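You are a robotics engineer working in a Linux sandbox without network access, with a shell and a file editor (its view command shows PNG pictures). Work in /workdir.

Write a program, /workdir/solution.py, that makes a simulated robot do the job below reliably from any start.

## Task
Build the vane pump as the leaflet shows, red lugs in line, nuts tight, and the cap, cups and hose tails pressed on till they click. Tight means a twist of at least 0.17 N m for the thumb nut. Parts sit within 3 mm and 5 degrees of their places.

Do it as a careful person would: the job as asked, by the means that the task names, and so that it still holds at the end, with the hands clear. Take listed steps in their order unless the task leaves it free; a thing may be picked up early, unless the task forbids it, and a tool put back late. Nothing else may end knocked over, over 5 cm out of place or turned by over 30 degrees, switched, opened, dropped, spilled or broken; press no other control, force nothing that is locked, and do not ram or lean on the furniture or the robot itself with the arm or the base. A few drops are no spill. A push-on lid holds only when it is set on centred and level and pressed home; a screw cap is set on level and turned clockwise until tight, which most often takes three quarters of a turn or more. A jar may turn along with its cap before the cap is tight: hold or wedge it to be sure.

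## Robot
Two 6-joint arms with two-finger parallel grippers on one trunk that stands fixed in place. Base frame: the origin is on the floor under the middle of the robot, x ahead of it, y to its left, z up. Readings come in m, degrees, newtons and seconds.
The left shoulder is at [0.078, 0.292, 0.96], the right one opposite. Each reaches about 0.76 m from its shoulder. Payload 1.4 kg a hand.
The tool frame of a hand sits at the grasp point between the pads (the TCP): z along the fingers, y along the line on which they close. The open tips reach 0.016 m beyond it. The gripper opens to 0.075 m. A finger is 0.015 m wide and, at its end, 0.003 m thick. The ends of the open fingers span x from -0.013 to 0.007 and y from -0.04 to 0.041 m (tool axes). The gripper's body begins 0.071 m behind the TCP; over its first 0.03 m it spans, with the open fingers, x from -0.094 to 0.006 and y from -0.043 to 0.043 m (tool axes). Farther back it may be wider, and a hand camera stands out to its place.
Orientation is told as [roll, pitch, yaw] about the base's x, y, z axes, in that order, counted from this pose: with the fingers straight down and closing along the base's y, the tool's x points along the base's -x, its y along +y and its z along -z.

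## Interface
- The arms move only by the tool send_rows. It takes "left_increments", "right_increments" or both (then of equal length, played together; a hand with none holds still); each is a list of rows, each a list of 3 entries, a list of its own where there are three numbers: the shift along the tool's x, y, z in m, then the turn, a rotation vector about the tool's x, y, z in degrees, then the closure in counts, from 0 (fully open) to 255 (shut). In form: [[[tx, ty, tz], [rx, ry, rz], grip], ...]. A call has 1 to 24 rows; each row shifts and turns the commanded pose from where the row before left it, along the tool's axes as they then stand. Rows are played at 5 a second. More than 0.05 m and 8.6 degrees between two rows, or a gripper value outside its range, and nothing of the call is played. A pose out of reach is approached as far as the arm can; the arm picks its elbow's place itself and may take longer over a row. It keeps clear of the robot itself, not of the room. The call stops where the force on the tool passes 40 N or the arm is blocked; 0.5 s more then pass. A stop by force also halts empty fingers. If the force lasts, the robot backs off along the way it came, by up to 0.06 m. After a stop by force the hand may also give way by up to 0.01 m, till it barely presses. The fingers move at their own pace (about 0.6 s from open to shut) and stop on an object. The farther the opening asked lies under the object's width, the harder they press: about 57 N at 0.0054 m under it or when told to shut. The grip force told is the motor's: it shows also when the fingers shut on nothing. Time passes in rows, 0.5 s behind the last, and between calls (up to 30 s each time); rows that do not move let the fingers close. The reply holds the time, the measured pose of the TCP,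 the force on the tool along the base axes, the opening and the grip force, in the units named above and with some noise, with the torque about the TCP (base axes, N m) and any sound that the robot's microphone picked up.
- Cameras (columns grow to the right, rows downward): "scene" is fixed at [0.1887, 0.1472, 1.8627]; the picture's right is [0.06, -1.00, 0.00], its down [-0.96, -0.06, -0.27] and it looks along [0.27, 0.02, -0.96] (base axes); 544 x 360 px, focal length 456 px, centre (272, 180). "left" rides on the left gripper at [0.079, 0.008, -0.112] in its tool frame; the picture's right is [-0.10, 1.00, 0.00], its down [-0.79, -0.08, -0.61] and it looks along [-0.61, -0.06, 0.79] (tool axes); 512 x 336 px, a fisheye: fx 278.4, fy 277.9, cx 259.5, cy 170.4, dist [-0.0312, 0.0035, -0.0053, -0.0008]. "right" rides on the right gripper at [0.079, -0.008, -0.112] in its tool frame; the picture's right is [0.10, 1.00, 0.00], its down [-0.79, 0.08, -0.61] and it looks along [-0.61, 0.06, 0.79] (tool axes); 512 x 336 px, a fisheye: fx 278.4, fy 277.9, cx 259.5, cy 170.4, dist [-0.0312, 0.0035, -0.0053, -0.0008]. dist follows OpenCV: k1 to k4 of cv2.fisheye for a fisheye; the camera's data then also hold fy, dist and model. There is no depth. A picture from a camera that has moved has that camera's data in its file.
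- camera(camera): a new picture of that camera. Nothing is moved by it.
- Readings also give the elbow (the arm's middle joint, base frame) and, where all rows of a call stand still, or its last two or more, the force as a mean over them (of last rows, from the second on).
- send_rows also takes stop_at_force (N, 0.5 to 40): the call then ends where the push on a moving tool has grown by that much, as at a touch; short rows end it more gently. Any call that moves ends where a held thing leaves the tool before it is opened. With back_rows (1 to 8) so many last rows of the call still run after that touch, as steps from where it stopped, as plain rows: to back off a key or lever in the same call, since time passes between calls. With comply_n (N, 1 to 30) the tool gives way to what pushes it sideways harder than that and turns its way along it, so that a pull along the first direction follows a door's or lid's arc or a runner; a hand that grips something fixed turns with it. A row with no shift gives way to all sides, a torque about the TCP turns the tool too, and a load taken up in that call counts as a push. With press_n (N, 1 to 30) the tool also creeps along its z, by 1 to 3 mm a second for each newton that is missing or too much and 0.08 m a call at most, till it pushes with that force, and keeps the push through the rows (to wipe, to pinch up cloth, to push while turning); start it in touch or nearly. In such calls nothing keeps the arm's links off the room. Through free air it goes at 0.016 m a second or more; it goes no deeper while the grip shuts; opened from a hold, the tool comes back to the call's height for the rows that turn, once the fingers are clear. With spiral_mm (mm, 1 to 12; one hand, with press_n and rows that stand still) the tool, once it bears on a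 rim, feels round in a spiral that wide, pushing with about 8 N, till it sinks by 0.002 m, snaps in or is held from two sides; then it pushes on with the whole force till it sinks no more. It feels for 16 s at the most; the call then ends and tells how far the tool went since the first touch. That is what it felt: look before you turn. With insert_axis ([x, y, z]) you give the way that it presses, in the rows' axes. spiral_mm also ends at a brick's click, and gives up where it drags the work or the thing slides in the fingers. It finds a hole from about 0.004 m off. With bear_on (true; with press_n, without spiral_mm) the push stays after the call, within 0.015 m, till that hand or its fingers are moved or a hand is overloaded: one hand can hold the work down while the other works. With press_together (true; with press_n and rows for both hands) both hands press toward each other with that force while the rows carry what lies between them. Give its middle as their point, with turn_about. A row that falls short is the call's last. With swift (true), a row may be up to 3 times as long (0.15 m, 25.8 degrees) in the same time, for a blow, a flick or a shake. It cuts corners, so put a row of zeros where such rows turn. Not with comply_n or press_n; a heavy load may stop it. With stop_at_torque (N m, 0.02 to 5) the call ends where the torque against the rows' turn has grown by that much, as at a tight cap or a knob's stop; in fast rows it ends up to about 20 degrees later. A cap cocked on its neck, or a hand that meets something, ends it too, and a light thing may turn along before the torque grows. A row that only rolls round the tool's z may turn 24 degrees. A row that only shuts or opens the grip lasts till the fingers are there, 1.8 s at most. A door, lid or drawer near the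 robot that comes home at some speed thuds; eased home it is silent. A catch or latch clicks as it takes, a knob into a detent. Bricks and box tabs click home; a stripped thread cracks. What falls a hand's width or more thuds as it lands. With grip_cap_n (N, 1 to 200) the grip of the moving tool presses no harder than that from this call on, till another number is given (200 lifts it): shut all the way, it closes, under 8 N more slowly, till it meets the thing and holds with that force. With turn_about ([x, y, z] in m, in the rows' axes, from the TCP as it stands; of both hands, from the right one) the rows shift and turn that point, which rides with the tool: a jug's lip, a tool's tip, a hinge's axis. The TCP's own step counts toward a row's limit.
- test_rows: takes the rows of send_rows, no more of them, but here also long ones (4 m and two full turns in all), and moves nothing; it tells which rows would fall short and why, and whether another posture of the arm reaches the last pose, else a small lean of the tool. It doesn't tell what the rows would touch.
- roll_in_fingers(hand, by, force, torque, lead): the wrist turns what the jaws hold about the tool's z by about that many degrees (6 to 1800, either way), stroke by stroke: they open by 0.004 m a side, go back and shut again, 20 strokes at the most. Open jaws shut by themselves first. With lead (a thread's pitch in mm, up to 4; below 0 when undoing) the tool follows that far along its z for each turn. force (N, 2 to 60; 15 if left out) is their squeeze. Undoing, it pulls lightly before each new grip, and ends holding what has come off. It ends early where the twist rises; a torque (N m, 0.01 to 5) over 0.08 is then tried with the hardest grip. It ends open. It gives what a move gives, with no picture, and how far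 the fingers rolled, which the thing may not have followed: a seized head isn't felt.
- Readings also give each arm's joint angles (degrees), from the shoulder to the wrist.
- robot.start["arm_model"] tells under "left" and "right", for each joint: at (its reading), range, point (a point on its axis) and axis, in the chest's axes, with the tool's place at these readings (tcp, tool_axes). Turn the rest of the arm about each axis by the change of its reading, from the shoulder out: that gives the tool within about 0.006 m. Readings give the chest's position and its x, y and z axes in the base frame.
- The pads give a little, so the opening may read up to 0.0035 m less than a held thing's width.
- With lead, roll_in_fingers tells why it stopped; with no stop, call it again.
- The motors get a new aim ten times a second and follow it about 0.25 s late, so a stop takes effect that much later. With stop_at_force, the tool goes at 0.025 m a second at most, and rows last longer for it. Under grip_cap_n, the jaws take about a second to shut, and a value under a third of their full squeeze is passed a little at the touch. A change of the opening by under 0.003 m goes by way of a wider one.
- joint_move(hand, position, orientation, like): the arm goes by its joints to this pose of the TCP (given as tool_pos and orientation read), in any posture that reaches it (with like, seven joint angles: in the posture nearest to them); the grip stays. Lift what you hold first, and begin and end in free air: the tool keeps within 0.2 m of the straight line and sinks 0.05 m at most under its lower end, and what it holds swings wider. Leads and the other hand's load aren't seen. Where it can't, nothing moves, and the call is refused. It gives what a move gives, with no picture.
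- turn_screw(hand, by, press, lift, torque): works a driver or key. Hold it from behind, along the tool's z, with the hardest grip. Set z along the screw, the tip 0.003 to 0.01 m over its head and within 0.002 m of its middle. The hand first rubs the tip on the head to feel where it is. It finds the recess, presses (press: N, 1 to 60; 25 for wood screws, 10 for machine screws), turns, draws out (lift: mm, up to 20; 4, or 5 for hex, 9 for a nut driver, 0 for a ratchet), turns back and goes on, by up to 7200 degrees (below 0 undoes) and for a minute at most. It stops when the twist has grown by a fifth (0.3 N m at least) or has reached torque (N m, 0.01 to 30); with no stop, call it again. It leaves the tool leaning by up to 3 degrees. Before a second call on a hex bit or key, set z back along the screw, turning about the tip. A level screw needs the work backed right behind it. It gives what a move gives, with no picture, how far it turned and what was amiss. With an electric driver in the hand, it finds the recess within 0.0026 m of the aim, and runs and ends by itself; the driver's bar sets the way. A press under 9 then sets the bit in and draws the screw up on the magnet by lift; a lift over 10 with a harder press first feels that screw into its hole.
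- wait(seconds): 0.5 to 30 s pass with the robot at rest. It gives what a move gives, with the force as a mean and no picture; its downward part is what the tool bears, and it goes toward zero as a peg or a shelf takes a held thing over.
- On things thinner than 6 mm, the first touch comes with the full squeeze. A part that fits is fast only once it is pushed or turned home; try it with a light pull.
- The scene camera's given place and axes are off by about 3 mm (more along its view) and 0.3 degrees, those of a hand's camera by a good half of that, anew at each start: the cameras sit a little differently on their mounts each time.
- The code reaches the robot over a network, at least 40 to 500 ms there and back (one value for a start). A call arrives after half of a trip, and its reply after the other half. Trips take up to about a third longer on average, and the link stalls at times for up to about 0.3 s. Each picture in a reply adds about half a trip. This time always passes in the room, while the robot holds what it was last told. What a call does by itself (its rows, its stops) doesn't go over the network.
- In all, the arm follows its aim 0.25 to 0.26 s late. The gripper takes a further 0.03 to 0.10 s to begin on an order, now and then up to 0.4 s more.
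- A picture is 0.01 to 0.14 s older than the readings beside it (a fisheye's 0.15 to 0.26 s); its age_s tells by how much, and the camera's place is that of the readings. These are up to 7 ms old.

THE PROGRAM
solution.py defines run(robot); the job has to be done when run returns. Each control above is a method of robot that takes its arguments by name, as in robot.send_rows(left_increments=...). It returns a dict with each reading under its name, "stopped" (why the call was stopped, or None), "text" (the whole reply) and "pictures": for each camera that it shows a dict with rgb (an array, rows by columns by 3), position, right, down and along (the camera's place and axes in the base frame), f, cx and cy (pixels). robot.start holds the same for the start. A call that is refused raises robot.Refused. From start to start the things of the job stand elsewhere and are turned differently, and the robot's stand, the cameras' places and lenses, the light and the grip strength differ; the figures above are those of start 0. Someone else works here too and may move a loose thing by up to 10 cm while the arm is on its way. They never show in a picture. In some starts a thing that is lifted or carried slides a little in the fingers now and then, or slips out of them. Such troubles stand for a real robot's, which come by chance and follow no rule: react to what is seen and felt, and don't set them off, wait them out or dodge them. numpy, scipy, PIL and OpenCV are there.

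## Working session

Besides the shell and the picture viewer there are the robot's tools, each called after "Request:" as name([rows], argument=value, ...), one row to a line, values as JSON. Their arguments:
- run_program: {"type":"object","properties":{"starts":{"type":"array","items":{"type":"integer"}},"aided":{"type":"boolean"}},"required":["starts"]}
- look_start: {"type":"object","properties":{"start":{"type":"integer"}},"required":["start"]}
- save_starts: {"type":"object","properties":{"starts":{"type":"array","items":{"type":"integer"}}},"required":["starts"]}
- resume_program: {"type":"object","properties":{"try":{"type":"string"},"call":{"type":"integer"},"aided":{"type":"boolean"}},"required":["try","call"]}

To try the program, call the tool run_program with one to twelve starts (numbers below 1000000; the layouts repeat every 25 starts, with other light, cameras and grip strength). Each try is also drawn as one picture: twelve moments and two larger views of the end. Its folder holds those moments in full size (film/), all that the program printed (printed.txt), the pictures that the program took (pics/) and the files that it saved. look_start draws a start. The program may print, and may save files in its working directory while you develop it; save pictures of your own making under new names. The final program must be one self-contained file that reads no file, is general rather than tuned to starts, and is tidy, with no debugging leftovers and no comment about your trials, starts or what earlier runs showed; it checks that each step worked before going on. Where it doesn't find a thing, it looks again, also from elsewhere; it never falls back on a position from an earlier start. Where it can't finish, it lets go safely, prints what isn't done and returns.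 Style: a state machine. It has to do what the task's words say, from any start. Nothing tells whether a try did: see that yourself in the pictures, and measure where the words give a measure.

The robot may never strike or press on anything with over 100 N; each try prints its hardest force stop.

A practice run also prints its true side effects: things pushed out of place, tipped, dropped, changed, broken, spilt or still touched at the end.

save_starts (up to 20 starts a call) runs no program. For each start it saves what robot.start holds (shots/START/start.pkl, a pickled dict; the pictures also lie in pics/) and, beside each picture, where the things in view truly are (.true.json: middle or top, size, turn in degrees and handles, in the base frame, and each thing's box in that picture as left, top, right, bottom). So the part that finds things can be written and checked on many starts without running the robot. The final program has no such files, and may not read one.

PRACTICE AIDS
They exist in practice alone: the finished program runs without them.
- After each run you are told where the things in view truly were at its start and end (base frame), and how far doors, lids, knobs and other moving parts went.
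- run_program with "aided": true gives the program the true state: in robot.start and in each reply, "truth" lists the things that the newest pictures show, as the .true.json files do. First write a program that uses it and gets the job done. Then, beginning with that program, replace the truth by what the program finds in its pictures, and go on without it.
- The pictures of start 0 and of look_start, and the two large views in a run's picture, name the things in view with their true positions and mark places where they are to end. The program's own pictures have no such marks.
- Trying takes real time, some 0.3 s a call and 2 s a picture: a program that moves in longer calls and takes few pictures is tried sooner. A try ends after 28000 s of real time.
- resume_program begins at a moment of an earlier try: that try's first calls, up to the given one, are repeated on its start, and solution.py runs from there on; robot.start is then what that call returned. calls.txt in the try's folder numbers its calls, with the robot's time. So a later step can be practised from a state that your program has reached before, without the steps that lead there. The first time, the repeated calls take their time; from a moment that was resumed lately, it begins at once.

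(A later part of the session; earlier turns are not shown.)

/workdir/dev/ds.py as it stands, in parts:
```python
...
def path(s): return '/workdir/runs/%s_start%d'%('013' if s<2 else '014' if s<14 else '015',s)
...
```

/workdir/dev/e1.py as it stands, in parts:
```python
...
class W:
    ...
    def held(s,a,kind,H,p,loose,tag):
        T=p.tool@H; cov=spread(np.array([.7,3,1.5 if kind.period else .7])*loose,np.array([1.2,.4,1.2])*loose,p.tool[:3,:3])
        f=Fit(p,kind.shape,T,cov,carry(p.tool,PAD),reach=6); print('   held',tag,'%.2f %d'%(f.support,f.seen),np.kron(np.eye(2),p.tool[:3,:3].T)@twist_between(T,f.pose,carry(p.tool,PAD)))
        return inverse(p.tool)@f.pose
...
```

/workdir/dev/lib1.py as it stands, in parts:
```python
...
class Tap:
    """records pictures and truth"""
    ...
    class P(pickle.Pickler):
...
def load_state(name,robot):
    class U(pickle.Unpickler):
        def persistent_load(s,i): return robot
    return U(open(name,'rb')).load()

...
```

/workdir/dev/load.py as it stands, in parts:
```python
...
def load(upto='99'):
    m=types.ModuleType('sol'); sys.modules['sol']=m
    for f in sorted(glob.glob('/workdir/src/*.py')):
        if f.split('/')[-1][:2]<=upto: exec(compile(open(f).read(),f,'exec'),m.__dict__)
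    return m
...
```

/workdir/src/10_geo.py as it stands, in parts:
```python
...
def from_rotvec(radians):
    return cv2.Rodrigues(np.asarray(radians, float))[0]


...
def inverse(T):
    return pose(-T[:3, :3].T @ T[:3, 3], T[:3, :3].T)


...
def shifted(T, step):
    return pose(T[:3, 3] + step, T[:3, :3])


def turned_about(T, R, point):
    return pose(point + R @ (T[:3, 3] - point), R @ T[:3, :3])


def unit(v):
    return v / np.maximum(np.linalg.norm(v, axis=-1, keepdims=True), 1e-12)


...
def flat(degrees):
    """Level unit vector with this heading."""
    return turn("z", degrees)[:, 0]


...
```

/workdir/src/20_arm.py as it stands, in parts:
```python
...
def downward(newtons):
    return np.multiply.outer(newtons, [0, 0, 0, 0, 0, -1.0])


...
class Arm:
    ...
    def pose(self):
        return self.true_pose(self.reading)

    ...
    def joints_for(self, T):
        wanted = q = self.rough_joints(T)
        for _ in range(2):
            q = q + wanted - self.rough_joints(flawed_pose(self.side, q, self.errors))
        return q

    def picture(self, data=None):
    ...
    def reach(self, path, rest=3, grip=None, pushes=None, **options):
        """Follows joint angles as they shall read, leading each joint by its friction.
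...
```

```bash
cd /workdir; cat dev/load.py dev/lib1.py dev/e1.py dev/ss.py dev/ds.py dev/plot.py; cat solution.py
```

```text
import glob,sys,types
def load(upto='99'):
    m=types.ModuleType('sol'); sys.modules['sol']=m
    for f in sorted(glob.glob('/workdir/src/*.py')):
        if f.split('/')[-1][:2]<=upto: exec(compile(open(f).read(),f,'exec'),m.__dict__)
    return m
load()
import sys
import load; from sol import *
import pickle,time
np.set_printoptions(linewidth=220,suppress=True,precision=2)
class Tap:
    """records pictures and truth"""
    def __init__(s,robot): s.r=robot; s.start=robot.start; s.Refused=robot.Refused; s.truth=[]; s.n=0
    def __getattr__(s,n):
        def f(**k):
            x=getattr(s.r,n)(**k); s.n+=1
            if n=='camera': s.last=x
            if not hasattr(Tap,'f'): Tap.f=open('trace.txt','w',buffering=1)
            Tap.f.write('%d %s %s\n%s\n'%(s.n,n,{a:(len(b) if 'incr' in a else b) for a,b in k.items()},'' if n=='camera' else x['text']))
            if x.get('truth'): s.truth=x['truth']
            return x
        return f
def park(a): return a.travel(pose([0.27,0.37*SIGN[a.side],1.0],hand_axes(10*SIGN[a.side],10)))
SURVEY={'left':[(0.27,0.12,-6,0),(0.40,0.12,0,-10),(0.52,0.16,12,-15),(0.52,0.40,12,5),(0.40,0.42,0,0),(0.27,0.40,-6,0)],
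 'right':[(0.27,-0.10,-6,0),(0.40,-0.10,0,0),(0.51,-0.13,12,15),(0.52,-0.33,12,0),(0.40,-0.33,0,0),(0.27,-0.33,-6,0)]}
def look_at(arm,point,yaw,lean,dist,up=0.22,roll=0):
    R=hand_axes(yaw,lean)@turn('x',roll); E=pose(R=R)@arm.mount
    return pose(point-E[:3,3]-E[:3,:3]@unit(np.array([0,-up,1.]))*dist,R)
def begin(robot,keep=None):
    arms=[Arm(robot,h) for h in SIGN]; pics=[]
    for a in arms:
        a.find_mount(robot.start['pictures'][a.side]); a.grip=255; park(a)
    for a in arms:
        for x,y,lean,yaw in SURVEY[a.side]:
            a.travel(pose([x,y,0.925],hand_axes(yaw,lean)),rest=2); pics.append(a.picture())
            if keep is not None: keep(pics[-1],'survey')
        park(a)
    sh=base_shape()
    for a in arms: learn_wood(a,pics)
    C=find_pump(arms,pics)
    def learn(q):
        P=C.pump; f=C.learn(q,sh); print('  cal',q.arm.side,f and '%.2f %d'%(f.support,f.seen),f and twist_between(P,f.pose,q.tool[:3,3]))
    for a in arms:
        tgt=C.pump[:3,3]+UP*0.03; az=heading(tgt-arm_axis(a.side))
        for off,lean0 in ((-65,0),(0,25),(65,0)):
            c=[(abs(o-off)/30+abs(l-lean0)/10+d*20,look_at(a,tgt,az+o,l,d)) for o in (off,off*.75,off*.5) for l in (0,10,20,30) for d in (0.24,0.27,0.3,0.34)]
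            c=[(k,T) for k,T in c if joint_room(a.joints_for(T))>2 and T[2,3]>0.885 and T[0,3]>0.24 and (T@a.mount)[0,3]>0.2]
            if not c: print('no view',a.side,off); continue
            a.travel(min(c,key=lambda x:x[0])[1],rest=2); q=a.picture(); pics.append(q); learn(q)
            if keep is not None: keep(q,'cal')
        park(a)
    for q in pics: q.arm.place(q)
    print('pump',C.values[-3:])
    return arms,C,pics
def dump(L,C,name='data.pkl',**k):
    out=[]
    for p,tag,data,truth,w in L:
        p.arm.place(p); out.append(dict(data=data,tag=tag,truth=truth,eye=p.eye,tool=p.tool,reading=p.reading,wood=p.wood,side=p.arm.side,width=w))
    pickle.dump(dict(views=out,pump=C.pump,errors=[a.errors for a in C.arms],mounts=[a.mount for a in C.arms],**k),open(name,'wb'))
def view(v):
    p=Picture(v['data']); p.eye=v['eye']; p.tool=v['tool']; p.tag=v['tag']; p.side=v['side']; p.wood=v.get('wood',p.wood)
    for piece in gripper_outlines(v['side'],v['width']): p.hide(carry(p.tool,piece*MM),3)
    return p
def truths(views):
    T=[]
    for v in views:
        for t in v['truth'] or []:
            if not any(o['name']==t['name'] and np.hypot(*(np.array(o['centre'])-t['centre'])[:2])<0.004 for o in T): T.append(t)
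    return T

def logged(f):
    def run(robot):
        out=sys.stdout; sys.stdout=open('log.txt','w',buffering=1); t=time.time()
        try: f(robot)
        except Exception:
            import traceback; traceback.print_exc(file=sys.stdout); traceback.print_exc(file=out)
        pickle.dump(LAGS,open('lags.pkl','wb')); print('real',time.time()-t); sys.stdout=out
    return run
def save_state(name,*objs):
    import io
    class P(pickle.Pickler):
        def persistent_id(s,o): return 'robot' if isinstance(o,Tap) else None
    with open(name,'wb') as f: P(f).dump(objs)
def load_state(name,robot):
    class U(pickle.Unpickler):
        def persistent_load(s,i): return robot
    return U(open(name,'rb')).load()

_play=Arm.play
LAGS=[]
def _p(a,aims,grip=None,**o):
    q0=joint_angles(a.side,a.reading); a0=joint_angles(a.side,a.aim); ok=_play(a,aims,grip,**o)
    LAGS.append(dict(side=a.side,q0=q0,a0=a0,aims=joint_angles(a.side,np.array(aims)),q=joint_angles(a.side,a.reading),ok=ok,o=o,force=a.force,width=a.width)); return ok
Arm.play=_p
"""shared bits of the aided experiments"""
from lib1 import *
KINDS={k.name:k for k in (DOWEL,NUT,FILTER,CAP,CUP,BLUE_TAIL,RED_TAIL,BEARING,VANE,ROTOR,RING,PLATE)}
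def at(x,y,z,yaw=0): return pose(np.array([x,y,z])*MM,turn('z',yaw))
class Thing:
    def __init__(s,kind,T): s.kind,s.pose=kind,T
def things_of(T):
    return [Thing(KINDS[t['name']],pose([*t['centre'][:2],t['foot_top_z'][0]],turn('z',(t['yaw']+90*(t['name'] in('cylinder ring','end plate')))*bool(KINDS[t['name']].period)))) for t in T if t['name'] in KINDS and not t['tilt']]
def off(arm,T): return twist_between(T,arm.pose,T[:3,3])[3:]
def settle(arm,T,tol=0.5,tries=4,pace=8):
    for k in range(tries):
        arm.move(T,pace); e=off(arm,T); print('     settle',k,e)
        if np.hypot(*e[:2])<tol and abs(e[2])<2*tol: break
from ba import draw
SHOTS=[]
def shot(p,items,tag):
    im=cv2.resize(p.rgb,None,fx=2,fy=2,interpolation=cv2.INTER_CUBIC)
    for sh,T in items:
        for u in p.project(carry(T,visible_edges(p,sh,T)[0])): cv2.circle(im,(int((u[0]+.5)*32),int((u[1]+.5)*32)),9,(0,255,0),-1,cv2.LINE_AA,4)
    cv2.putText(im,'%d %s'%(len(SHOTS),tag),(280,30),0,0.8,(255,255,0),2); cv2.imwrite('s%03d.jpg'%len(SHOTS),im[...,::-1]); SHOTS.append(tag)
def joined(solids,frame):
    out=Shape(2.5)
    return out
class W:
    def __init__(s,r,arms,C,things):
        s.r,s.arms,s.C,s.things=r,arms,C,things; s.base=base_shape(); s.fitted=[]; s.extra=[]
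        V=[t for t in things if t.kind is VANE]
        if len(V)==4: s.extra.append((holder_shape(),pose([*np.mean([v.pose[:2,3] for v in V],0),TABLE],V[0].pose[:3,:3])))
    def solids(s,but=None): return [(s.base,s.C.pump)]+[(k.shape,s.C.pump@S) for k,S in s.fitted]+[(t.kind.shape,t.pose) for t in s.things if t is not but]+s.extra
    def plan(s,kind,seat,most):
        best=[]
        for t in [t for t in s.things if t.kind is kind]:
            R=Relief(s.solids(t))
            for a in s.arms:
                c1,l1,u1=ways_to_hold(a,R,kind,t.pose,kind.grasps,opening_for(kind.widths,7),4,0.5)
                c2,l2,u2=ways_to_hold(a,R,kind,s.C.pump@seat,kind.grasps,opening_for(kind.widths,2.5),most,0.1)
                k=(c1+c2).argmin(); best.append((c1[k]+c2[k],t,a,l1[k],shifted(l1[k]@kind.grasps[k],UP*u1[k]*MM),kind.widths[k],l2[k],u2[k]))
        return min(best,key=lambda b:b[0])
    def look(s,a,t,loose,reach,tag):
        p=a.picture(); cov=spread([.3,.3,3 if t.kind.period else .01],[loose,loose,min(loose,1.2)])
        fits=[Fit(p,t.kind.shape,t.pose,cov,None,T,s.extra) for _,T in (best_shifts(p,t.kind.shape,t.pose,reach,s.extra,count=3) if reach else [(0,None)])]
        f=max(fits,key=lambda f:f.support-0.02*f.surprise); print('   look',tag,'%.2f %d'%(f.support,f.seen),twist_between(t.pose,f.pose,t.pose[:3,3])); shot(p,[(t.kind.shape,f.pose)],tag)
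        t.pose=pose(f.pose[:3,3],turn('z',heading(f.pose[:,0])))
    def held(s,a,kind,H,p,loose,tag):
        T=p.tool@H; cov=spread(np.array([.7,3,1.5 if kind.period else .7])*loose,np.array([1.2,.4,1.2])*loose,p.tool[:3,:3])
        f=Fit(p,kind.shape,T,cov,carry(p.tool,PAD),reach=6); print('   held',tag,'%.2f %d'%(f.support,f.seen),np.kron(np.eye(2),p.tool[:3,:3].T)@twist_between(T,f.pose,carry(p.tool,PAD)))
        return inverse(p.tool)@f.pose
    def pick(s,t,a,like,T,w):
        t.pose=like; G=inverse(like)@T; op=opening_for(w,7)
        a.travel(shifted(T,UP*0.05),grip=255*(1-op/75)); s.look(a,t,4,14,'hover')
        for h in (0.02,0): a.move(shifted(t.pose@G,UP*h),10); print('   off',off(a,shifted(t.pose@G,UP*h)))
        s.look(a,t,1.0,0,'at'); P=a.pose; print('   miss',off(a,t.pose@G))
        a.open_to(0,grip_cap_n=t.kind.squeeze); print('   closed %.1f %.1f'%(a.width,a.squeeze),off(a,P))
        H=inverse(a.pose)@t.pose; H[1,3]-=carry(H,carry(G,PAD))[1]
        a.move(shifted(a.pose,UP*0.04),10); p=a.picture(); H=s.held(a,t.kind,H,p,1,'lifted'); shot(p,[(t.kind.shape,p.tool@H)],'held'); s.things.remove(t)
        return H
    def sight(s,a,kind,H,tag='over'):
        p=a.picture(); H=s.held(a,kind,H,p,0.6,tag); B=[(k.shape,s.C.pump@S) for k,S in s.fitted]+[(kind.shape,p.tool@H)]
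        f=locate(p,s.base,s.C.pump,s.C.doubt(p)*4,B); print('   pump %.2f %d'%(f.support,f.seen),twist_between(s.C.pump,f.pose,p.tool[:3,3])); shot(p,[(kind.shape,p.tool@H),(s.base,f.pose)],tag)
        return H,f.pose
    def truth(s,kind,seat):
        P=s.C.pump@seat; c=carry(P,UP*kind.height/2); L=[t for t in s.r.truth if t['name']==kind.name]
        if L: t=min(L,key=lambda t:math.dist(t['centre'],c)); print('   TRUTH',(np.array(t['centre'])-c)/MM,'foot %.0f'%((t['foot_top_z'][0]-TABLE)/MM),'tilt',t['tilt'],'yaw',t['yaw'])
def said(a): return ' / '.join(l for l in a.reply['text'].split('\n') if not l.startswith(('left','right','chest','time')))
def jac(side,q):
    T=tool_pose(side,q); return np.array([twist_between(T,tool_pose(side,q+d),T[:3,3]) for d in np.eye(6)*0.01]).T/0.01*np.r_[[1]*3,[MM*180/math.pi]*3][:,None]
def fresh(r,name='/workdir/runs/019_start21/state.pkl'):
    arms,C,T=load_state(name,r)
    for a in arms: a.sag=a.strain=np.array([0,0,-.2,0,0,0]); a.weight=0; a.load_point=np.zeros(3)
    return W(r,arms,C,things_of(T))

def flatten(kind,T): return pose(T[:3,3],turn('z',heading(T[:,0])))
class W2(W):
    def near(s,T,but=None): return [(sh,P) for sh,P in s.solids(but) if math.dist(P[:2,3],T[:2,3])<0.2]
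    def look(s,a,t,cov,reach,tag):
        p=a.picture(); B=s.near(t.pose,t); c=carry(t.pose,UP*t.kind.height/2)
        fits=[Fit(p,t.kind.shape,t.pose,cov,c,T,B) for _,T in (best_shifts(p,t.kind.shape,t.pose,reach,B,count=3) if reach else [(0,None)])]
        f=max(fits,key=lambda f:f.support-0.02*f.surprise); print('   look',tag,'%.2f %d'%(f.support,f.seen),twist_between(t.pose,f.pose,c)[2:],'sd',np.diag(f.doubt)[3:]**.5); shot(p,[(t.kind.shape,f.pose)],tag)
        t.pose=flatten(t.kind,f.pose); return f.doubt
    def pick(s,t,a,like,T,w):
        t.pose=like; G=inverse(like)@T; op=opening_for(w,7); R=Relief(s.solids())
        a.travel(shifted(T,UP*0.05),R,grip=255*(1-op/75)); cov=s.look(a,t,spread([.3,.3,3 if t.kind.period else .01],[4,4,1.5]),14,'hover')
        a.move(t.pose@G,10)
        s.look(a,t,cov+spread([.1,.1,.1*bool(t.kind.period)],[.4]*3),0,'at'); P=a.pose; print('   miss',off(a,t.pose@G)); a.ease(); print('   eased',off(a,P))
        a.open_to(0,grip_cap_n=t.kind.squeeze); print('   closed %.1f %.1f'%(a.width,a.squeeze),off(a,P))
        H=inverse(a.pose)@t.pose; H[1,3]-=carry(H,carry(G,PAD))[1]; sag=a.sag; X=shifted(a.pose,UP*0.04); a.weight=t.kind.weight; a.load_point=carry(H,UP*t.kind.height/2)
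        a.move(X,10); print('   lifted',off(a,X),a.force,(a.sag-sag)/.6); p=a.picture(); H=s.held(a,t.kind,H,p,1,'lifted'); shot(p,[(t.kind.shape,p.tool@H)],'held'); s.things.remove(t)
        return H
    def work_in(s,a,kind,H,goal,entry,release,N=6):
        E=goal@inverse(H); ahead=unit(np.cross(E[:3,1],UP)); side=np.cross(UP,ahead); R=np.stack([ahead,side,UP],1)
        def rel(): return (a.pose@H-goal)[:3,3]@R/MM
        def pt(x,y,z,yaw=0): return a.joints_for(shifted(turned_about(E,turn('z',yaw),goal[:3,3]),R@[x,y,z]*MM))
        a.move(shifted(E,UP*(entry+7)*MM),7); print('   above',rel()-[0,0,entry],twist_between(goal,a.pose@H,goal[:3,3])[:3])
        a.reach([pt(0,0,entry+z) for z in (4,2,0,0)],pushes=downward([0,0,1,3])); print('   touch',rel()-[0,0,entry],a.force); top=min(rel()[2],entry+3); top=max(top,entry-1); stuck=0
        for k in range(14):
            x,y,z=rel(); inside=z<top-3
            if z<release+1.5 or stuck>=3: break
            if inside:
                amp=1+stuck; yaw=(1+1.5*stuck)*bool(kind.period)
                rows=[pt(x+amp*math.cos(u),y+amp*math.sin(u),max(z-i*.8,release-1),yaw*math.sin(u)) for i,u in enumerate(np.arange(8)*math.pi/4)]+[pt(x,y,max(z-6.4,release-1))]
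                a.reach(rows,1,pushes=downward(N+2*stuck)); stuck=stuck+1 if rel()[2]>z-1 else 0
            else:
                y0=[0,.9,-.9,1.8,-1.8,0,2.7,-2.7][k%8]; amp=5+min(k,4)*.7; yaw=[0,1,-1,2,-2][k%5]*bool(kind.period)*.6
                rows=[pt(amp*u,y0+v,z,yaw) for u,v in zip((0,-.5,-1,-1,-.6,-.2,.2,.6,1,1,.6,.2,0),[0,0,0,0,-.3,-.3,-.3,-.3,-.3,.3,.3,.3,0])]
                a.reach(rows,1,pushes=downward(N))
            print('   in ' if inside else '   rub',rel(),a.force,a.stopped or '')
        a.ease(); print('   eased',rel(),twist_between(goal,a.pose@H,goal[:3,3])[:3])
        return rel()
    def fit(s,kind,seat,entry,most,release=True):
        C=s.C; cost,t,a,like,G,wd,goal,lift=s.plan(kind,seat,most); print('##',kind.name,'%.1f'%cost,a.side,a.joints_for(G).round(),'lift %.1f'%lift,'call',s.r.n,'t',a.reply['time'])
        if getattr(s,'busy',a) is not a: park(s.busy)
        s.busy=a; H=s.pick(t,a,like,G,wd); S=inverse(C.pump)@goal
        a.travel(shifted(goal@inverse(H),UP*(entry+18)*MM),Relief(s.solids()),carry(H,kind.points)); H,P=s.sight(a,kind,H)
        s.work_in(a,kind,H,P@S,entry,lift); s.last=(a,kind,seat,H,P,S,wd)
        if release: s.let_go()
    def let_go(s):
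        a,kind,seat,H,P,S,wd=s.last
        a.weight=0; a.ease(); a.open_to(wd+5); a.move(shifted(a.pose,UP*0.04),10); p=a.picture(); shot(p,[(kind.shape,P@S)],'after'); s.truth(kind,seat); s.fitted.append((kind,seat))
    def save(s,name): save_state(name+'.pkl',s); print('saved',name,'at',s.r.n)
SEQ=[(DOWEL,at(*h,40),HOUSING-40,6) for h in DOWELS]+[(ROTOR,at(SHAFT_X,0,HOUSING),SHAFT_TOP-HOUSING,12),(RING,at(0,0,HOUSING),STUD_TOP-HOUSING,18)]
SEQ+=[(VANE,at(*(flat(a)[:2]*19.8+[SHAFT_X,0]),HOUSING,a),30,18) for a in (0,90,180,270)]+[(PLATE,at(0,0,81.2),SHAFT_TOP-81.2,5)]
import sys,glob,cv2,numpy as np
from mont import mont
d=sys.argv[1] if sys.argv[1]!='.' else sorted(glob.glob('/workdir/runs/*'))[-1]
if not d.startswith('/'): d=glob.glob('/workdir/runs/'+d+'*')[0]
idx=eval(sys.argv[2]); cols=int(sys.argv[3]) if len(sys.argv)>3 else 4; sc=float(sys.argv[4]) if len(sys.argv)>4 else 0.75
box=eval(sys.argv[5]) if len(sys.argv)>5 else (270,0,790,520)
mont([cv2.resize(cv2.imread(d+'/s%03d.jpg'%i)[box[1]:box[3],box[0]:box[2],::-1],None,fx=sc,fy=sc,interpolation=cv2.INTER_AREA) for i in idx],'/workdir/v/a.png',cols)
from lib1 import *
from mont import mont
def path(s): return '/workdir/runs/%s_start%d'%('013' if s<2 else '014' if s<14 else '015',s)
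def get(s):
    D=pickle.load(open(path(s)+'/data2.pkl','rb')); D['pics']=[view(v) for v in D['views']]; D['T']=truths(D['views']); return D
def ortho(pics,k=2):
    G=np.stack(np.meshgrid(np.arange(0.88,0.16,-k*MM),np.arange(0.72,-0.62,-k*MM),[TABLE+.004],indexing='ij'),-1)[:,:,0]
    best=np.full(G.shape[:2],-1.); im=np.zeros((*G.shape[:2],3),np.uint8)
    for p in pics:
        px=p.project(G); d=p.eye[:3,3]-G; q=np.where(p.shows(px),d[...,2]/np.linalg.norm(d,axis=-1),-2); m=q>best; im[m]=read(p.rgb,px)[m]; best[m]=q[m]
    return im
if __name__=='__main__':
    ims=[];idx=eval(sys.argv[1]) if 0 else None
    import sys
    idx=eval(sys.argv[1])
    for s in idx: ims.append(ortho(get(s)['pics'][:12]))
    mont(ims,'/workdir/v/a.png',3,1,list(idx))
import numpy as np,cv2
from mont import mont
def plot(series,w=320,h=260,title=''):
    im=np.full((h,w,3),255,np.uint8); X=np.concatenate([s[0] for s in series]); Y=np.concatenate([s[1] for s in series])
    x0,x1,y0,y1=X.min(),X.max()+1e-9,Y.min(),Y.max()+1e-9
    f=lambda x,y:(int(10+(x-x0)/(x1-x0)*(w-20)),int(h-20-(y-y0)/(y1-y0)*(h-40)))
    cv2.line(im,f(x0,0),f(x1,0),(200,200,200)); cv2.line(im,f(0,y0),f(0,y1),(200,200,200))
    for (x,y),c in zip(series,[(200,0,0),(0,0,220),(0,150,0),(200,120,0),(150,0,150),(0,150,150)]*5):
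        P=[f(a,b) for a,b in zip(x,y)]
        for p,q in zip(P,P[1:]): cv2.line(im,p,q,c,1,cv2.LINE_AA)
        for p in P: cv2.circle(im,p,2,c,-1)
    cv2.putText(im,'%s x %.2f..%.2f y %.2f..%.2f'%(title,x0,x1,y0,y1),(4,h-5),0,0.4,(0,0,0)); return im
import sys,os; sys.path.insert(0,'/workdir/dev')
from e1 import *
@logged
def run(robot):
    r=Tap(robot); w,a,kind,seat,H,P,S,E=load_state('/workdir/runs/025_start21/state.pkl',r); a.weight=0; a.load_point=np.zeros(3); out=[]
    ahead=unit(np.cross(E[:3,1],UP)); R=np.stack([ahead,np.cross(UP,ahead),UP],1); E=shifted(E,R@[-4,-9,0]*MM)
    def rel(): return (a.pose-E)[:3,3]@R/MM
    def pt(x,y,z): return a.joints_for(shifted(E,R@[x,y,z]*MM))
    a.move(shifted(E,UP*0.008),7); a.reach([pt(0,0,z) for z in (5,3,2,2)],pushes=downward([0,0,1,3])); z=rel()[2]; print(rel(),a.force)
    for N in (3,6):
        for axis,top in ((0,8),(1,5)):
            L=[]; out.append(L); sgn=1; u=0; turns=0
            while turns<3 and len(L)<45:
                u+=sgn*(3 if axis==0 else 2); d=np.eye(2)[axis]*u; a.reach([pt(*d,z)],0,pushes=downward(N)); L.append(np.r_[u,rel(),a.force@R])
                if sgn*rel()[axis]>3 or abs(u)>40: sgn=-sgn; turns+=1
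            a.move(shifted(E,UP*0.008),7,rest=1); a.reach([pt(0,0,z) for z in (5,3,2,2)],1,pushes=downward([0,0,1,3]))
    pickle.dump([np.array(L) for L in out],open('st.pkl','wb')); a.move(shifted(a.pose,UP*0.02))
```

View /workdir/start0/pics/000_scene.png

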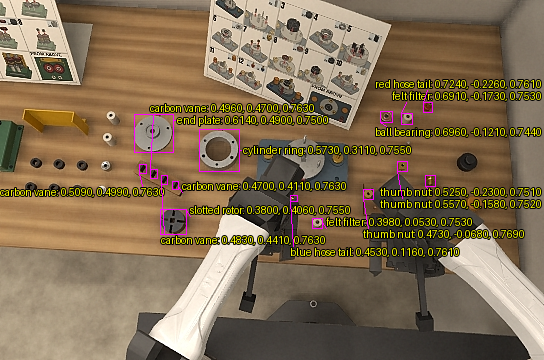

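```bash
cd /workdir
cat > solution.py <<'E'
import sys,os; sys.path.insert(0,'/workdir/dev')
from e1 import *
@logged
def run(robot):
    r=Tap(robot); w,a,kind,seat,H,P,S,E=load_state('/workdir/runs/025_start21/state.pkl',r); a.weight=0; a.load_point=np.zeros(3); out=[]
    goal=shifted(P@S,UP*11.2*MM); E=goal@inverse(H); tip=goal[:3,3]
    ahead=unit(np.cross(E[:3,1],UP)); R=np.stack([ahead,np.cross(UP,ahead),UP],1)
    def rel(): return (a.pose@H-goal)[:3,3]@R/MM
    def pt(x,y,z,t=0): return a.joints_for(shifted(turned_about(E,from_rotvec(R[:,1]*math.radians(t)),tip),R@[x,y,z]*MM))
    rng=np.random.default_rng(1); c=np.zeros(2); known=[]
    def attempt(x,y,tilt,N,back,fwd):
        s=np.sign(tilt); z=3.9*math.sin(math.radians(abs(tilt)))
        a.reach([pt(x-s*back,y,h,tilt*f) for h,f in ((8,0),(8,.5),(8,1),(6,1))],1)
        rows=[pt(x-s*back,y,z+h,tilt) for h in (3,1,0)]+[pt(x+s*u,y,z,tilt) for u in np.linspace(-back,fwd,7)[1:]]
        a.reach(rows,1,pushes=downward([0,1]+[N]*7)); m=rel()
        rows=[pt(x+s*fwd*f,y,0,tilt*f) for f in (.8,.6,.4,.2,0)]+[pt(x,y,h) for h in (-2,-4)]
        a.reach(rows,1,pushes=downward(N)); e=rel()
        a.reach([pt(e[0],e[1],h) for h in (e[2],e[2]+4,6,8)],0)
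        return m,e
    for tilt,N,back,fwd in ((10,4,4,8),(-10,4,4,8),(6,4,4,8)):
        print('tilt',tilt,N,back,fwd)
        for k,(dx,dy) in enumerate([(0,0),(0,1.2),(0,-1.2),(2,0),(-2,0),(0,2.4),(0,-2.4),(1.5,1.5),(-1.5,-1.5)]):
            m,e=attempt(c[0]+dx,c[1]+dy,tilt,N,back,fwd); print('  ',(dx,dy),m,e,a.stopped or '')
        p=a.picture(); H2=w.held(a,kind,H,p,1,'x')
E
```

```text
(no output)
```

Request:
resume_program(try="025_start21", call=53, aided=true)

```text
start 21: the program ran to its end; ended at 320 s after 111 calls; force stops 0; side effects: vp dowel0 is still touched; picture: runs/029_start21/film.png
truly, at the start (base frame, m): slotted rotor middle [0.302, -0.022, 0.755], turned -81.0 degrees; cylinder ring middle [0.504, 0.246, 0.755], turned 70.0 degrees; end plate middle [0.471, 0.421, 0.75], turned 111.0 degrees; carbon vane middle [0.306, 0.421, 0.763], turned -2.0 degrees; carbon vane middle [0.305, 0.389, 0.763], turned -2.0 degrees; carbon vane middle [0.303, 0.357, 0.763], turned -2.0 degrees; carbon vane middle [0.302, 0.325, 0.763], turned -2.0 degrees; ball bearing middle [0.25, -0.294, 0.744], turned 21.0 degrees; felt filter middle [0.251, -0.128, 0.753], turned 59.0 degrees; felt filter middle [0.309, -0.38, 0.753], turned -70.0 degrees; thumb nut middle [0.262, -0.209, 0.752], turned 109.0 degrees; thumb nut middle [0.596, -0.365, 0.752], turned 136.0 degrees; thumb nut middle [0.611, -0.287, 0.752], turned -83.0 degrees; blue hose tail middle [0.594, 0.037, 0.761], turned 133.0 degrees; red hose tail middle [0.481, -0.206, 0.761], turned 29.0 degrees; bearing cap middle [0.298, 0.094, 0.757], turned -43.0 degrees
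truly, at the end (base frame, m): slotted rotor middle [0.302, -0.022, 0.755], turned -81.0 degrees; cylinder ring middle [0.504, 0.246, 0.755], turned 70.0 degrees; end plate middle [0.471, 0.421, 0.75], turned 111.0 degrees; carbon vane middle [0.306, 0.421, 0.763], turned -2.0 degrees; carbon vane middle [0.305, 0.389, 0.763], turned -2.0 degrees; carbon vane middle [0.303, 0.357, 0.763], turned -2.0 degrees; carbon vane middle [0.302, 0.325, 0.763], turned -2.0 degrees; dowel pin middle [0.47, 0.077, 0.807], turned -17.0 degrees; dowel pin middle [0.615, -0.071, 0.754], turned -143.0 degrees; felt filter middle [0.251, -0.128, 0.753], turned 59.0 degrees; felt filter middle [0.309, -0.38, 0.753], turned -70.0 degrees; thumb nut middle [0.262, -0.209, 0.752], turned 109.0 degrees; thumb nut middle [0.596, -0.365, 0.752], turned 136.0 degrees; thumb nut middle [0.611, -0.287, 0.752], turned -83.0 degrees; blue hose tail middle [0.594, 0.037, 0.761], turned 133.0 degrees; red hose tail middle [0.481, -0.206, 0.761], turned 29.0 degrees
```

```bash
cd /workdir; cat $(ls -d runs/* | tail -1)/log.txt
```

```text
tilt 10 4 4 8
   (0, 0) [-10.22   0.33   2.49] [ 0.91 -2.79 10.38] 
   (0, 1.2) [-9.18  1.78  2.07] [-1.86 -1.55  7.08] 
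   (0, -1.2) [-8.23  2.21  1.6 ] [-1.31 -1.76  6.09] 
   (2, 0) [-6.83  2.52 -8.12] [13.85 -5.6   9.5 ] 
   (-2, 0) [-7.55  2.37 -9.68] [ 7.23 -3.82  2.82] 
   (0, 2.4) [-7.88  3.12 -9.61] [ 6.52 -2.18  1.85] 
   (0, -2.4) [-8.69  2.36 -9.62] [16.55 -8.18 13.54] 
   (1.5, 1.5) [-7.64  2.59 -9.61] [ 0.02 -0.71 -4.74] 
   (-1.5, -1.5) [-10.21   3.13  -9.96] [21.46 -9.82 19.5 ] 
   held x 0.22 23 [ 0.08 -1.36 -0.04 -1.36 -0.09 -0.55]
tilt -10 4 4 8
   (0, 0) [-0.5  -1.49 -6.87] [-0.82  1.1  -7.8 ] 
   (0, 1.2) [-0.46 -1.32 -6.76] [-0.72  1.84 -7.48] 
   (0, -1.2) [ 4.42 -1.1   4.58] [2.42 1.36 3.77] 
   (2, 0) [ 6.53 -0.12  4.89] [4.03 2.58 3.43] 
   (-2, 0) [2.64 1.82 4.86] [0.03 4.53 3.92] 
   (0, 2.4) [3.03 3.68 4.68] [1.4  6.87 3.92] 
   (0, -2.4) [ 2.37 -0.92  4.35] [-1.39  1.24 -7.61] 
   (1.5, 1.5) [-0.45 -1.28 -4.74] [-1.08  1.49 -7.49] 
   (-1.5, -1.5) [-0.87 -1.42  3.64] [-1.31  1.13 -7.37] 
   held x 0.40 26 [ 0.03  1.03 -0.01  0.25  0.05  0.08]
tilt 6 4 4 8
   (0, 0) [ 0.06  1.67 -2.76] [-1.51  0.03 -7.6 ] 
   (0, 1.2) [ 0.    2.25 -2.6 ] [-1.09  1.33 -7.77] 
   (0, -1.2) [ -7.34   4.14 -10.47] [ 6.23 -3.4   0.13] 
   (2, 0) [ -9.75   5.1  -12.36] [17.8  -5.07 13.26] 
   (-2, 0) [-0.11  2.11 -2.53] [-1.68 -0.51 -7.36] 
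   (0, 2.4) [-0.02  2.17 -2.52] [-1.41 -0.4  -7.3 ] 
   (0, -2.4) [-3.57 -0.77  2.13] [ 0.78 -3.5   6.85] 
   (1.5, 1.5) [ 0.11  2.   -3.15] [-1.06  0.96 -7.6 ] 
   (-1.5, -1.5) [-3.5  -1.12  4.66] [-4.02 -3.06  3.91] 
   held x 0.49 27 [-0.07  0.59  0.06  0.16  0.19  0.06]
real 147.6560332775116
```

View /workdir/runs/029_start21/film.png

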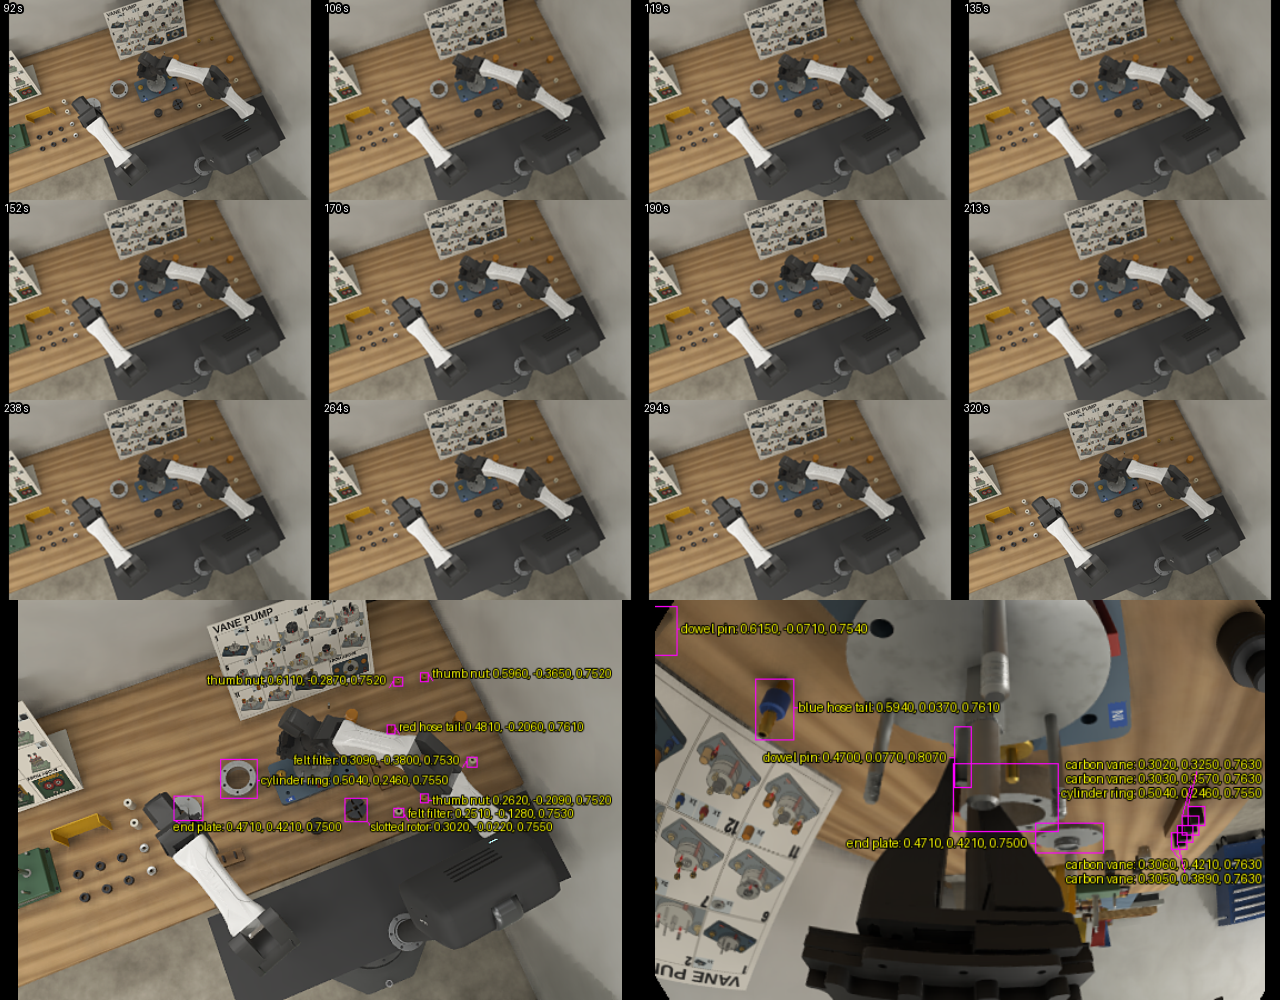

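```bash
cd /workdir; python - <<'E'
import pickle,numpy as np
np.set_printoptions(linewidth=200,suppress=True,precision=1)
L=pickle.load(open('runs/029_start21/lags.pkl','rb'))
for l in L[:4]+L[12:16]+L[36:40]: print(l['aims'][-1],l['q']-l['aims'][-1],l['force'],l['width'])
E
sed -n 1,40p runs/029_start21/trace.txt | cut -c1-200
```

```text
[ 41.7  79.6  23.   72.5  84.3 -15.8] [-0.4 -4.3 -0.  -3.6 -0.3 -0.3] [ 2.9  0.9 10. ] 6.6
[ 42.1  82.9  23.   73.3  84.5 -15.4] [-0.5 -9.  -0.  -6.2  0.1 -0.6] [-0.7 -2.4 18.5] 6.6
[ 40.3  61.2  58.1  40.6  80.8 -15.4] [ 0.1 -4.5 -0.7 -0.6  0.4 -0.1] [-7.2 -7.   9.1] 6.6
[ 40.   59.5  53.9  42.3  80.4 -15.6] [ 0.1 -1.4  1.5 -0.7  0.5  0.1] [-6.3 -5.2 -0.8] 6.6
[ 41.7  81.2  23.   74.3  84.4 -16. ] [-0.2 -5.1  0.  -6.6 -0.7 -0.2] [ 3.1  2.3 10.1] 6.8
[ 42.1  83.5  23.   74.   84.7 -15.3] [-0.5 -8.4 -0.  -8.2 -0.8 -0.5] [-0.9 -1.6 15.2] 6.8
[ 40.4  62.3  57.   41.9  80.9 -15.3] [ 0.1 -4.5 -0.9 -4.   0.1 -0.1] [-6.4 -4.7  7.9] 6.8
[ 40.2  64.7  45.   47.2  80.6 -15.5] [ 0.1  0.9 -2.5  4.3  0.1  0.1] [-9.2 -7.6  0.7] 6.8
[ 39.2  51.1  76.4  20.2  77.4 -14.4] [ 0.3 -0.7 -0.   0.   1.1  0.3] [-1.1 -0.1  2.7] 6.8
[ 38.7  48.9  82.7  19.2  77.3 -15.2] [ 0.7 -0.3 -1.7 -4.1  0.9  0.6] [4.4 6.4 2.5] 6.8
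[ 40.6  61.2  58.6  40.8  81.4 -15.8] [-0.1 -2.4 -1.5 -1.3 -0.8  0.3] [-3.6 -4.5  5.6] 6.8
[ 40.7  57.3  56.2  41.6  81.1 -15.7] [-0.1  0.9  0.7 -1.5 -0.5  0.3] [ 0.3 -0.1 -2.2] 6.8
1 send_rows {'right_increments': 6}
time: 94.3
left_tool_pos: [0.2687, 0.3698, 0.9992]
left_orientation: [-0.3, -8.5, 10.1]
left_wrist_force: [1.2, 0.9, 0.4]
left_wrist_torque: [0.01, 0.01, 0.02]
left_gripper_width: 0.0
left_grasp_force: 38.3
left_joint angles: [-18.1, -9.4, 0.0, 107.9, 73.1, 88.5, -7.9]
left_elbow: [0.0381, 0.293, 1.2199]
right_tool_pos: [0.4616, 0.0597, 0.8071]
right_orientation: [2.1, -14.0, 57.8]
right_wrist_force: [2.9, 0.9, 10.0]
right_wrist_torque: [0.05, -0.08, 0.01]
right_gripper_width: 0.0066
right_grasp_force: 34.4
right_joint angles: [41.3, 75.8, 0.0, 22.0, 69.4, 84.1, -16.0]
right_elbow: [0.267, -0.118, 1.0248]
right joints allow a turn about the tool's z of: [140.0, -100.0]
chest position: [-0.0001, 0.0, 0.9598]
chest axes: [[1.0, 0.0, 0.0002], [0.0, 1.0, 0.0], [-0.0002, 0.0, 1.0]]
2 send_rows {'right_increments': 10}
time: 97.0
left_tool_pos: [0.2686, 0.3698, 0.9992]
left_orientation: [-0.3, -8.5, 10.1]
left_wrist_force: [1.3, -0.3, 0.9]
left_wrist_torque: [-0.01, 0.02, 0.05]
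left_gripper_width: 0.0
left_grasp_force: 38.9
left_joint angles: [-18.1, -9.4, 0.0, 107.9, 73.1, 88.5, -7.9]
left_elbow: [0.0381, 0.293, 1.2199]
right_tool_pos: [0.4701, 0.0683, 0.8208]
right_orientation: [0.7, -16.9, 58.2]
right_wrist_force: [-0.7, -2.4, 18.5]
right_wrist_torque: [0.05, -0.14, 0.04]
right_gripper_width: 0.0066
right_grasp_force: 33.9
right_joint angles: [41.5, 76.5, 0.0, 17.7, 69.8, 84.6, -16.0]
right_elbow: [0.2671, -0.1171, 1.0219]
right joints allow a turn about the tool's z of: [130.0, -100.0]
```

```bash
cd /workdir; cat > solution.py <<'E'
import sys,os; sys.path.insert(0,'/workdir/dev')
from e1 import *
@logged
def run(robot):
    r=Tap(robot); w,a,kind,seat,H,P,S,E=load_state('/workdir/runs/025_start21/state.pkl',r); a.weight=0; a.load_point=np.zeros(3); out=[]
    goal=shifted(P@S,UP*11.2*MM); E=goal@inverse(H); tip=goal[:3,3]
    ahead=flat(-SIGN[a.side]*a.joints_for(E)[0]); R=np.stack([ahead,np.cross(UP,ahead),UP],1)
    def rel(): return (a.pose@H-goal)[:3,3]@R/MM
    def pt(x,y,z,t=0): return a.joints_for(shifted(turned_about(E,from_rotvec(R[:,1]*math.radians(t)),tip),R@[x,y,z]*MM))
    def push(N,F=0): return downward(N)+np.r_[0,0,0,ahead*F]
    a.reach([pt(4,0,z) for z in (12,9,6,4,2,1)],1,pushes=downward([0,0,0,0,1,2])); z0=rel()[2]; print('touch',rel())
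    def attempt(x,y,tilt,N,s,half,drag):
        z=z0+3.9*math.sin(math.radians(abs(tilt))); x0,y0,zz=rel()
        rows=[pt(x0,y0,h) for h in np.arange(zz+5,z0+5,5)]+[pt(x0+(x-s*half-x0)*f,y0+(y-y0)*min(1,1.5*f),z0+6,tilt*f) for f in (0,.4,.8,1)]
        a.reach(rows,1,pushes=np.zeros(6)); l=rel()
        rows=[pt(x-s*half,y,z+h,tilt) for h in (2,0)]+[pt(x+s*u,y,z,tilt) for u in np.linspace(-half,half,7)[1:]]
        a.reach(rows,1,pushes=[push(0),push(N)]+[push(N,s*drag*N)]*6); m=rel()
        rows=[pt(x+s*half*f,y,z0,tilt*f) for f in (.66,.33,0)]+[pt(x,y,z0+h) for h in (-1,-2)]
        a.reach(rows,1,pushes=[push(N,s*drag*N)]*3+[push(N)]*2); e=rel()
        return np.array([l,m,e])-[0,0,z0]
    for tilt,N,s,half,drag in ((-10,3,-1,4,.3),(0,3,-1,4,.3),(-5,3,-1,4,.3)):
        print('tilt',tilt,N,s,half,drag)
        for dy in (0,1,-1,2,-2,3,-3,0):
            print('  ',dy,*attempt(-1,dy,tilt,N,s,half,drag),a.stopped or '')
E
```

```text
(no output)
```

Request:
resume_program(try="025_start21", call=53)

```text
start 21: the program ran to its end; ended at 251 s after 73 calls; force stops 0; side effects: vp dowel0 is still touched; picture: runs/030_start21/film.png
truly, at the start (base frame, m): slotted rotor middle [0.302, -0.022, 0.755], turned -81.0 degrees; cylinder ring middle [0.504, 0.246, 0.755], turned 70.0 degrees; end plate middle [0.471, 0.421, 0.75], turned 111.0 degrees; carbon vane middle [0.306, 0.421, 0.763], turned -2.0 degrees; carbon vane middle [0.305, 0.389, 0.763], turned -2.0 degrees; carbon vane middle [0.303, 0.357, 0.763], turned -2.0 degrees; carbon vane middle [0.302, 0.325, 0.763], turned -2.0 degrees; ball bearing middle [0.25, -0.294, 0.744], turned 21.0 degrees; felt filter middle [0.251, -0.128, 0.753], turned 59.0 degrees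; felt filter middle [0.309, -0.38, 0.753], turned -70.0 degrees; thumb nut middle [0.262, -0.209, 0.752], turned 109.0 degrees; thumb nut middle [0.596, -0.365, 0.752], turned 136.0 degrees; thumb nut middle [0.611, -0.287, 0.752], turned -83.0 degrees; blue hose tail middle [0.594, 0.037, 0.761], turned 133.0 degrees; red hose tail middle [0.481, -0.206, 0.761], turned 29.0 degrees; bearing cap middle [0.298, 0.094, 0.757], turned -43.0 degrees
truly, at the end (base frame, m): slotted rotor middle [0.302, -0.022, 0.755], turned -81.0 degrees; cylinder ring middle [0.504, 0.246, 0.755], turned 70.0 degrees; end plate middle [0.471, 0.421, 0.75], turned 111.0 degrees; carbon vane middle [0.306, 0.421, 0.763], turned -2.0 degrees; carbon vane middle [0.305, 0.389, 0.763], turned -2.0 degrees; carbon vane middle [0.303, 0.357, 0.763], turned -2.0 degrees; carbon vane middle [0.302, 0.325, 0.763], turned -2.0 degrees; dowel pin middle [0.471, 0.081, 0.794], turned -20.0 degrees; dowel pin middle [0.615, -0.071, 0.754], turned -143.0 degrees; felt filter middle [0.251, -0.128, 0.753], turned 59.0 degrees; felt filter middle [0.309, -0.38, 0.753], turned -70.0 degrees; thumb nut middle [0.596, -0.365, 0.752], turned 136.0 degrees; thumb nut middle [0.611, -0.287, 0.752], turned -83.0 degrees; blue hose tail middle [0.594, 0.037, 0.761], turned 133.0 degrees; red hose tail middle [0.481, -0.206, 0.761], turned 29.0 degrees; bearing cap middle [0.298, 0.094, 0.757], turned -43.0 degrees
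```

```bash
cd /workdir; cat $(ls -d runs/* | tail -1)/log.txt
```

```text
touch [6.11 0.3  4.88]
tilt -10 3 -1 4 0.3
   0 [ 2.53 -0.02  1.53] [-1.77  0.52 -1.66] [ -2.07  -1.19 -11.42] 
   1 [0.7  0.64 0.92] [-1.1   0.13 -6.31] [ -2.24  -0.04 -11.44] 
   -1 [-0.1  -0.61 -2.15] [-0.87 -0.66 -6.51] [ -2.14  -1.02 -11.41] 
   2 [-0.31  0.92 -2.72] [-0.85  0.47 -6.47] [ -2.22   0.92 -11.18] 
   -2 [ 0.42 -1.69  0.5 ] [-0.63 -2.12 -6.96] [ -2.03  -0.87 -11.62] 
   3 [-0.09  1.21 -2.35] [-1.09  0.94 -6.82] [ -2.24   1.21 -11.57] 
   -3 [ 0.4  -2.3   0.71] [-0.95 -2.38 -6.23] [ -1.97  -2.03 -11.52] 
   0 [0.4  1.07 0.08] [-0.89 -1.88 -6.17] [ -2.34  -0.42 -11.32] 
tilt 0 3 -1 4 0.3
   0 [ 2.44 -1.18  5.03] [ 1.33 -0.06  0.27] [ -2.36   0.63 -11.54] 
   1 [4.52 0.83 5.82] [0.55 0.65 0.33] [ -2.31   0.43 -11.65] 
   -1 [ 3.   -1.28  5.01] [ 1.27 -1.81  0.4 ] [ 0.04  0.53 -0.58] 
   2 [5.72 1.73 9.52] [2.   1.19 0.26] [ 1.31  0.84 -0.14] 
   -2 [ 3.34 -1.36  3.51] [ 1.55 -2.1   0.47] [ 1.44 -2.09  0.03] 
   3 [0.79 1.96 2.97] [1.01 1.56 0.41] [0.1  2.21 0.01] 
   -3 [ 3.39 -3.06  5.68] [ 1.76 -5.26  0.09] [-0.04 -3.25 -0.36] 
   0 [ 3.68 -1.39  3.42] [ 0.56 -2.03 -0.06] [-2.64 -1.75 -0.28] 
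tilt -5 3 -1 4 0.3
   0 [ 3.17 -0.37  1.49] [ 1.68 -0.91  0.52] [ -2.38   0.21 -11.6 ] 
   1 [-0.34  1.24 -2.64] [ -1.4    0.51 -11.03] [ -2.31   0.4  -11.69] 
   -1 [-0.29 -1.21 -1.73] [ -1.42  -1.91 -11.13] [ -2.16  -2.03 -11.47] 
   2 [-0.04  1.67  0.44] [ -1.62   0.7  -11.12] [ -2.42   1.31 -11.55] 
   -2 [ 2.92 -2.55  0.85] [ 1.87 -3.1   0.18] [-0.33 -1.71 -0.1 ] 
   3 [3.56 0.76 1.27] [2.17 0.07 0.47] [ -2.27   1.13 -11.69] 
   -3 [-0.19 -1.56 -2.74] [ -1.37  -2.21 -10.91] [ -2.01  -2.3  -11.72] 
   0 [-0.44  0.41 -1.25] [ -1.61  -0.   -11.15] [ -2.3    0.46 -11.72] 
real 107.47315168380737
```

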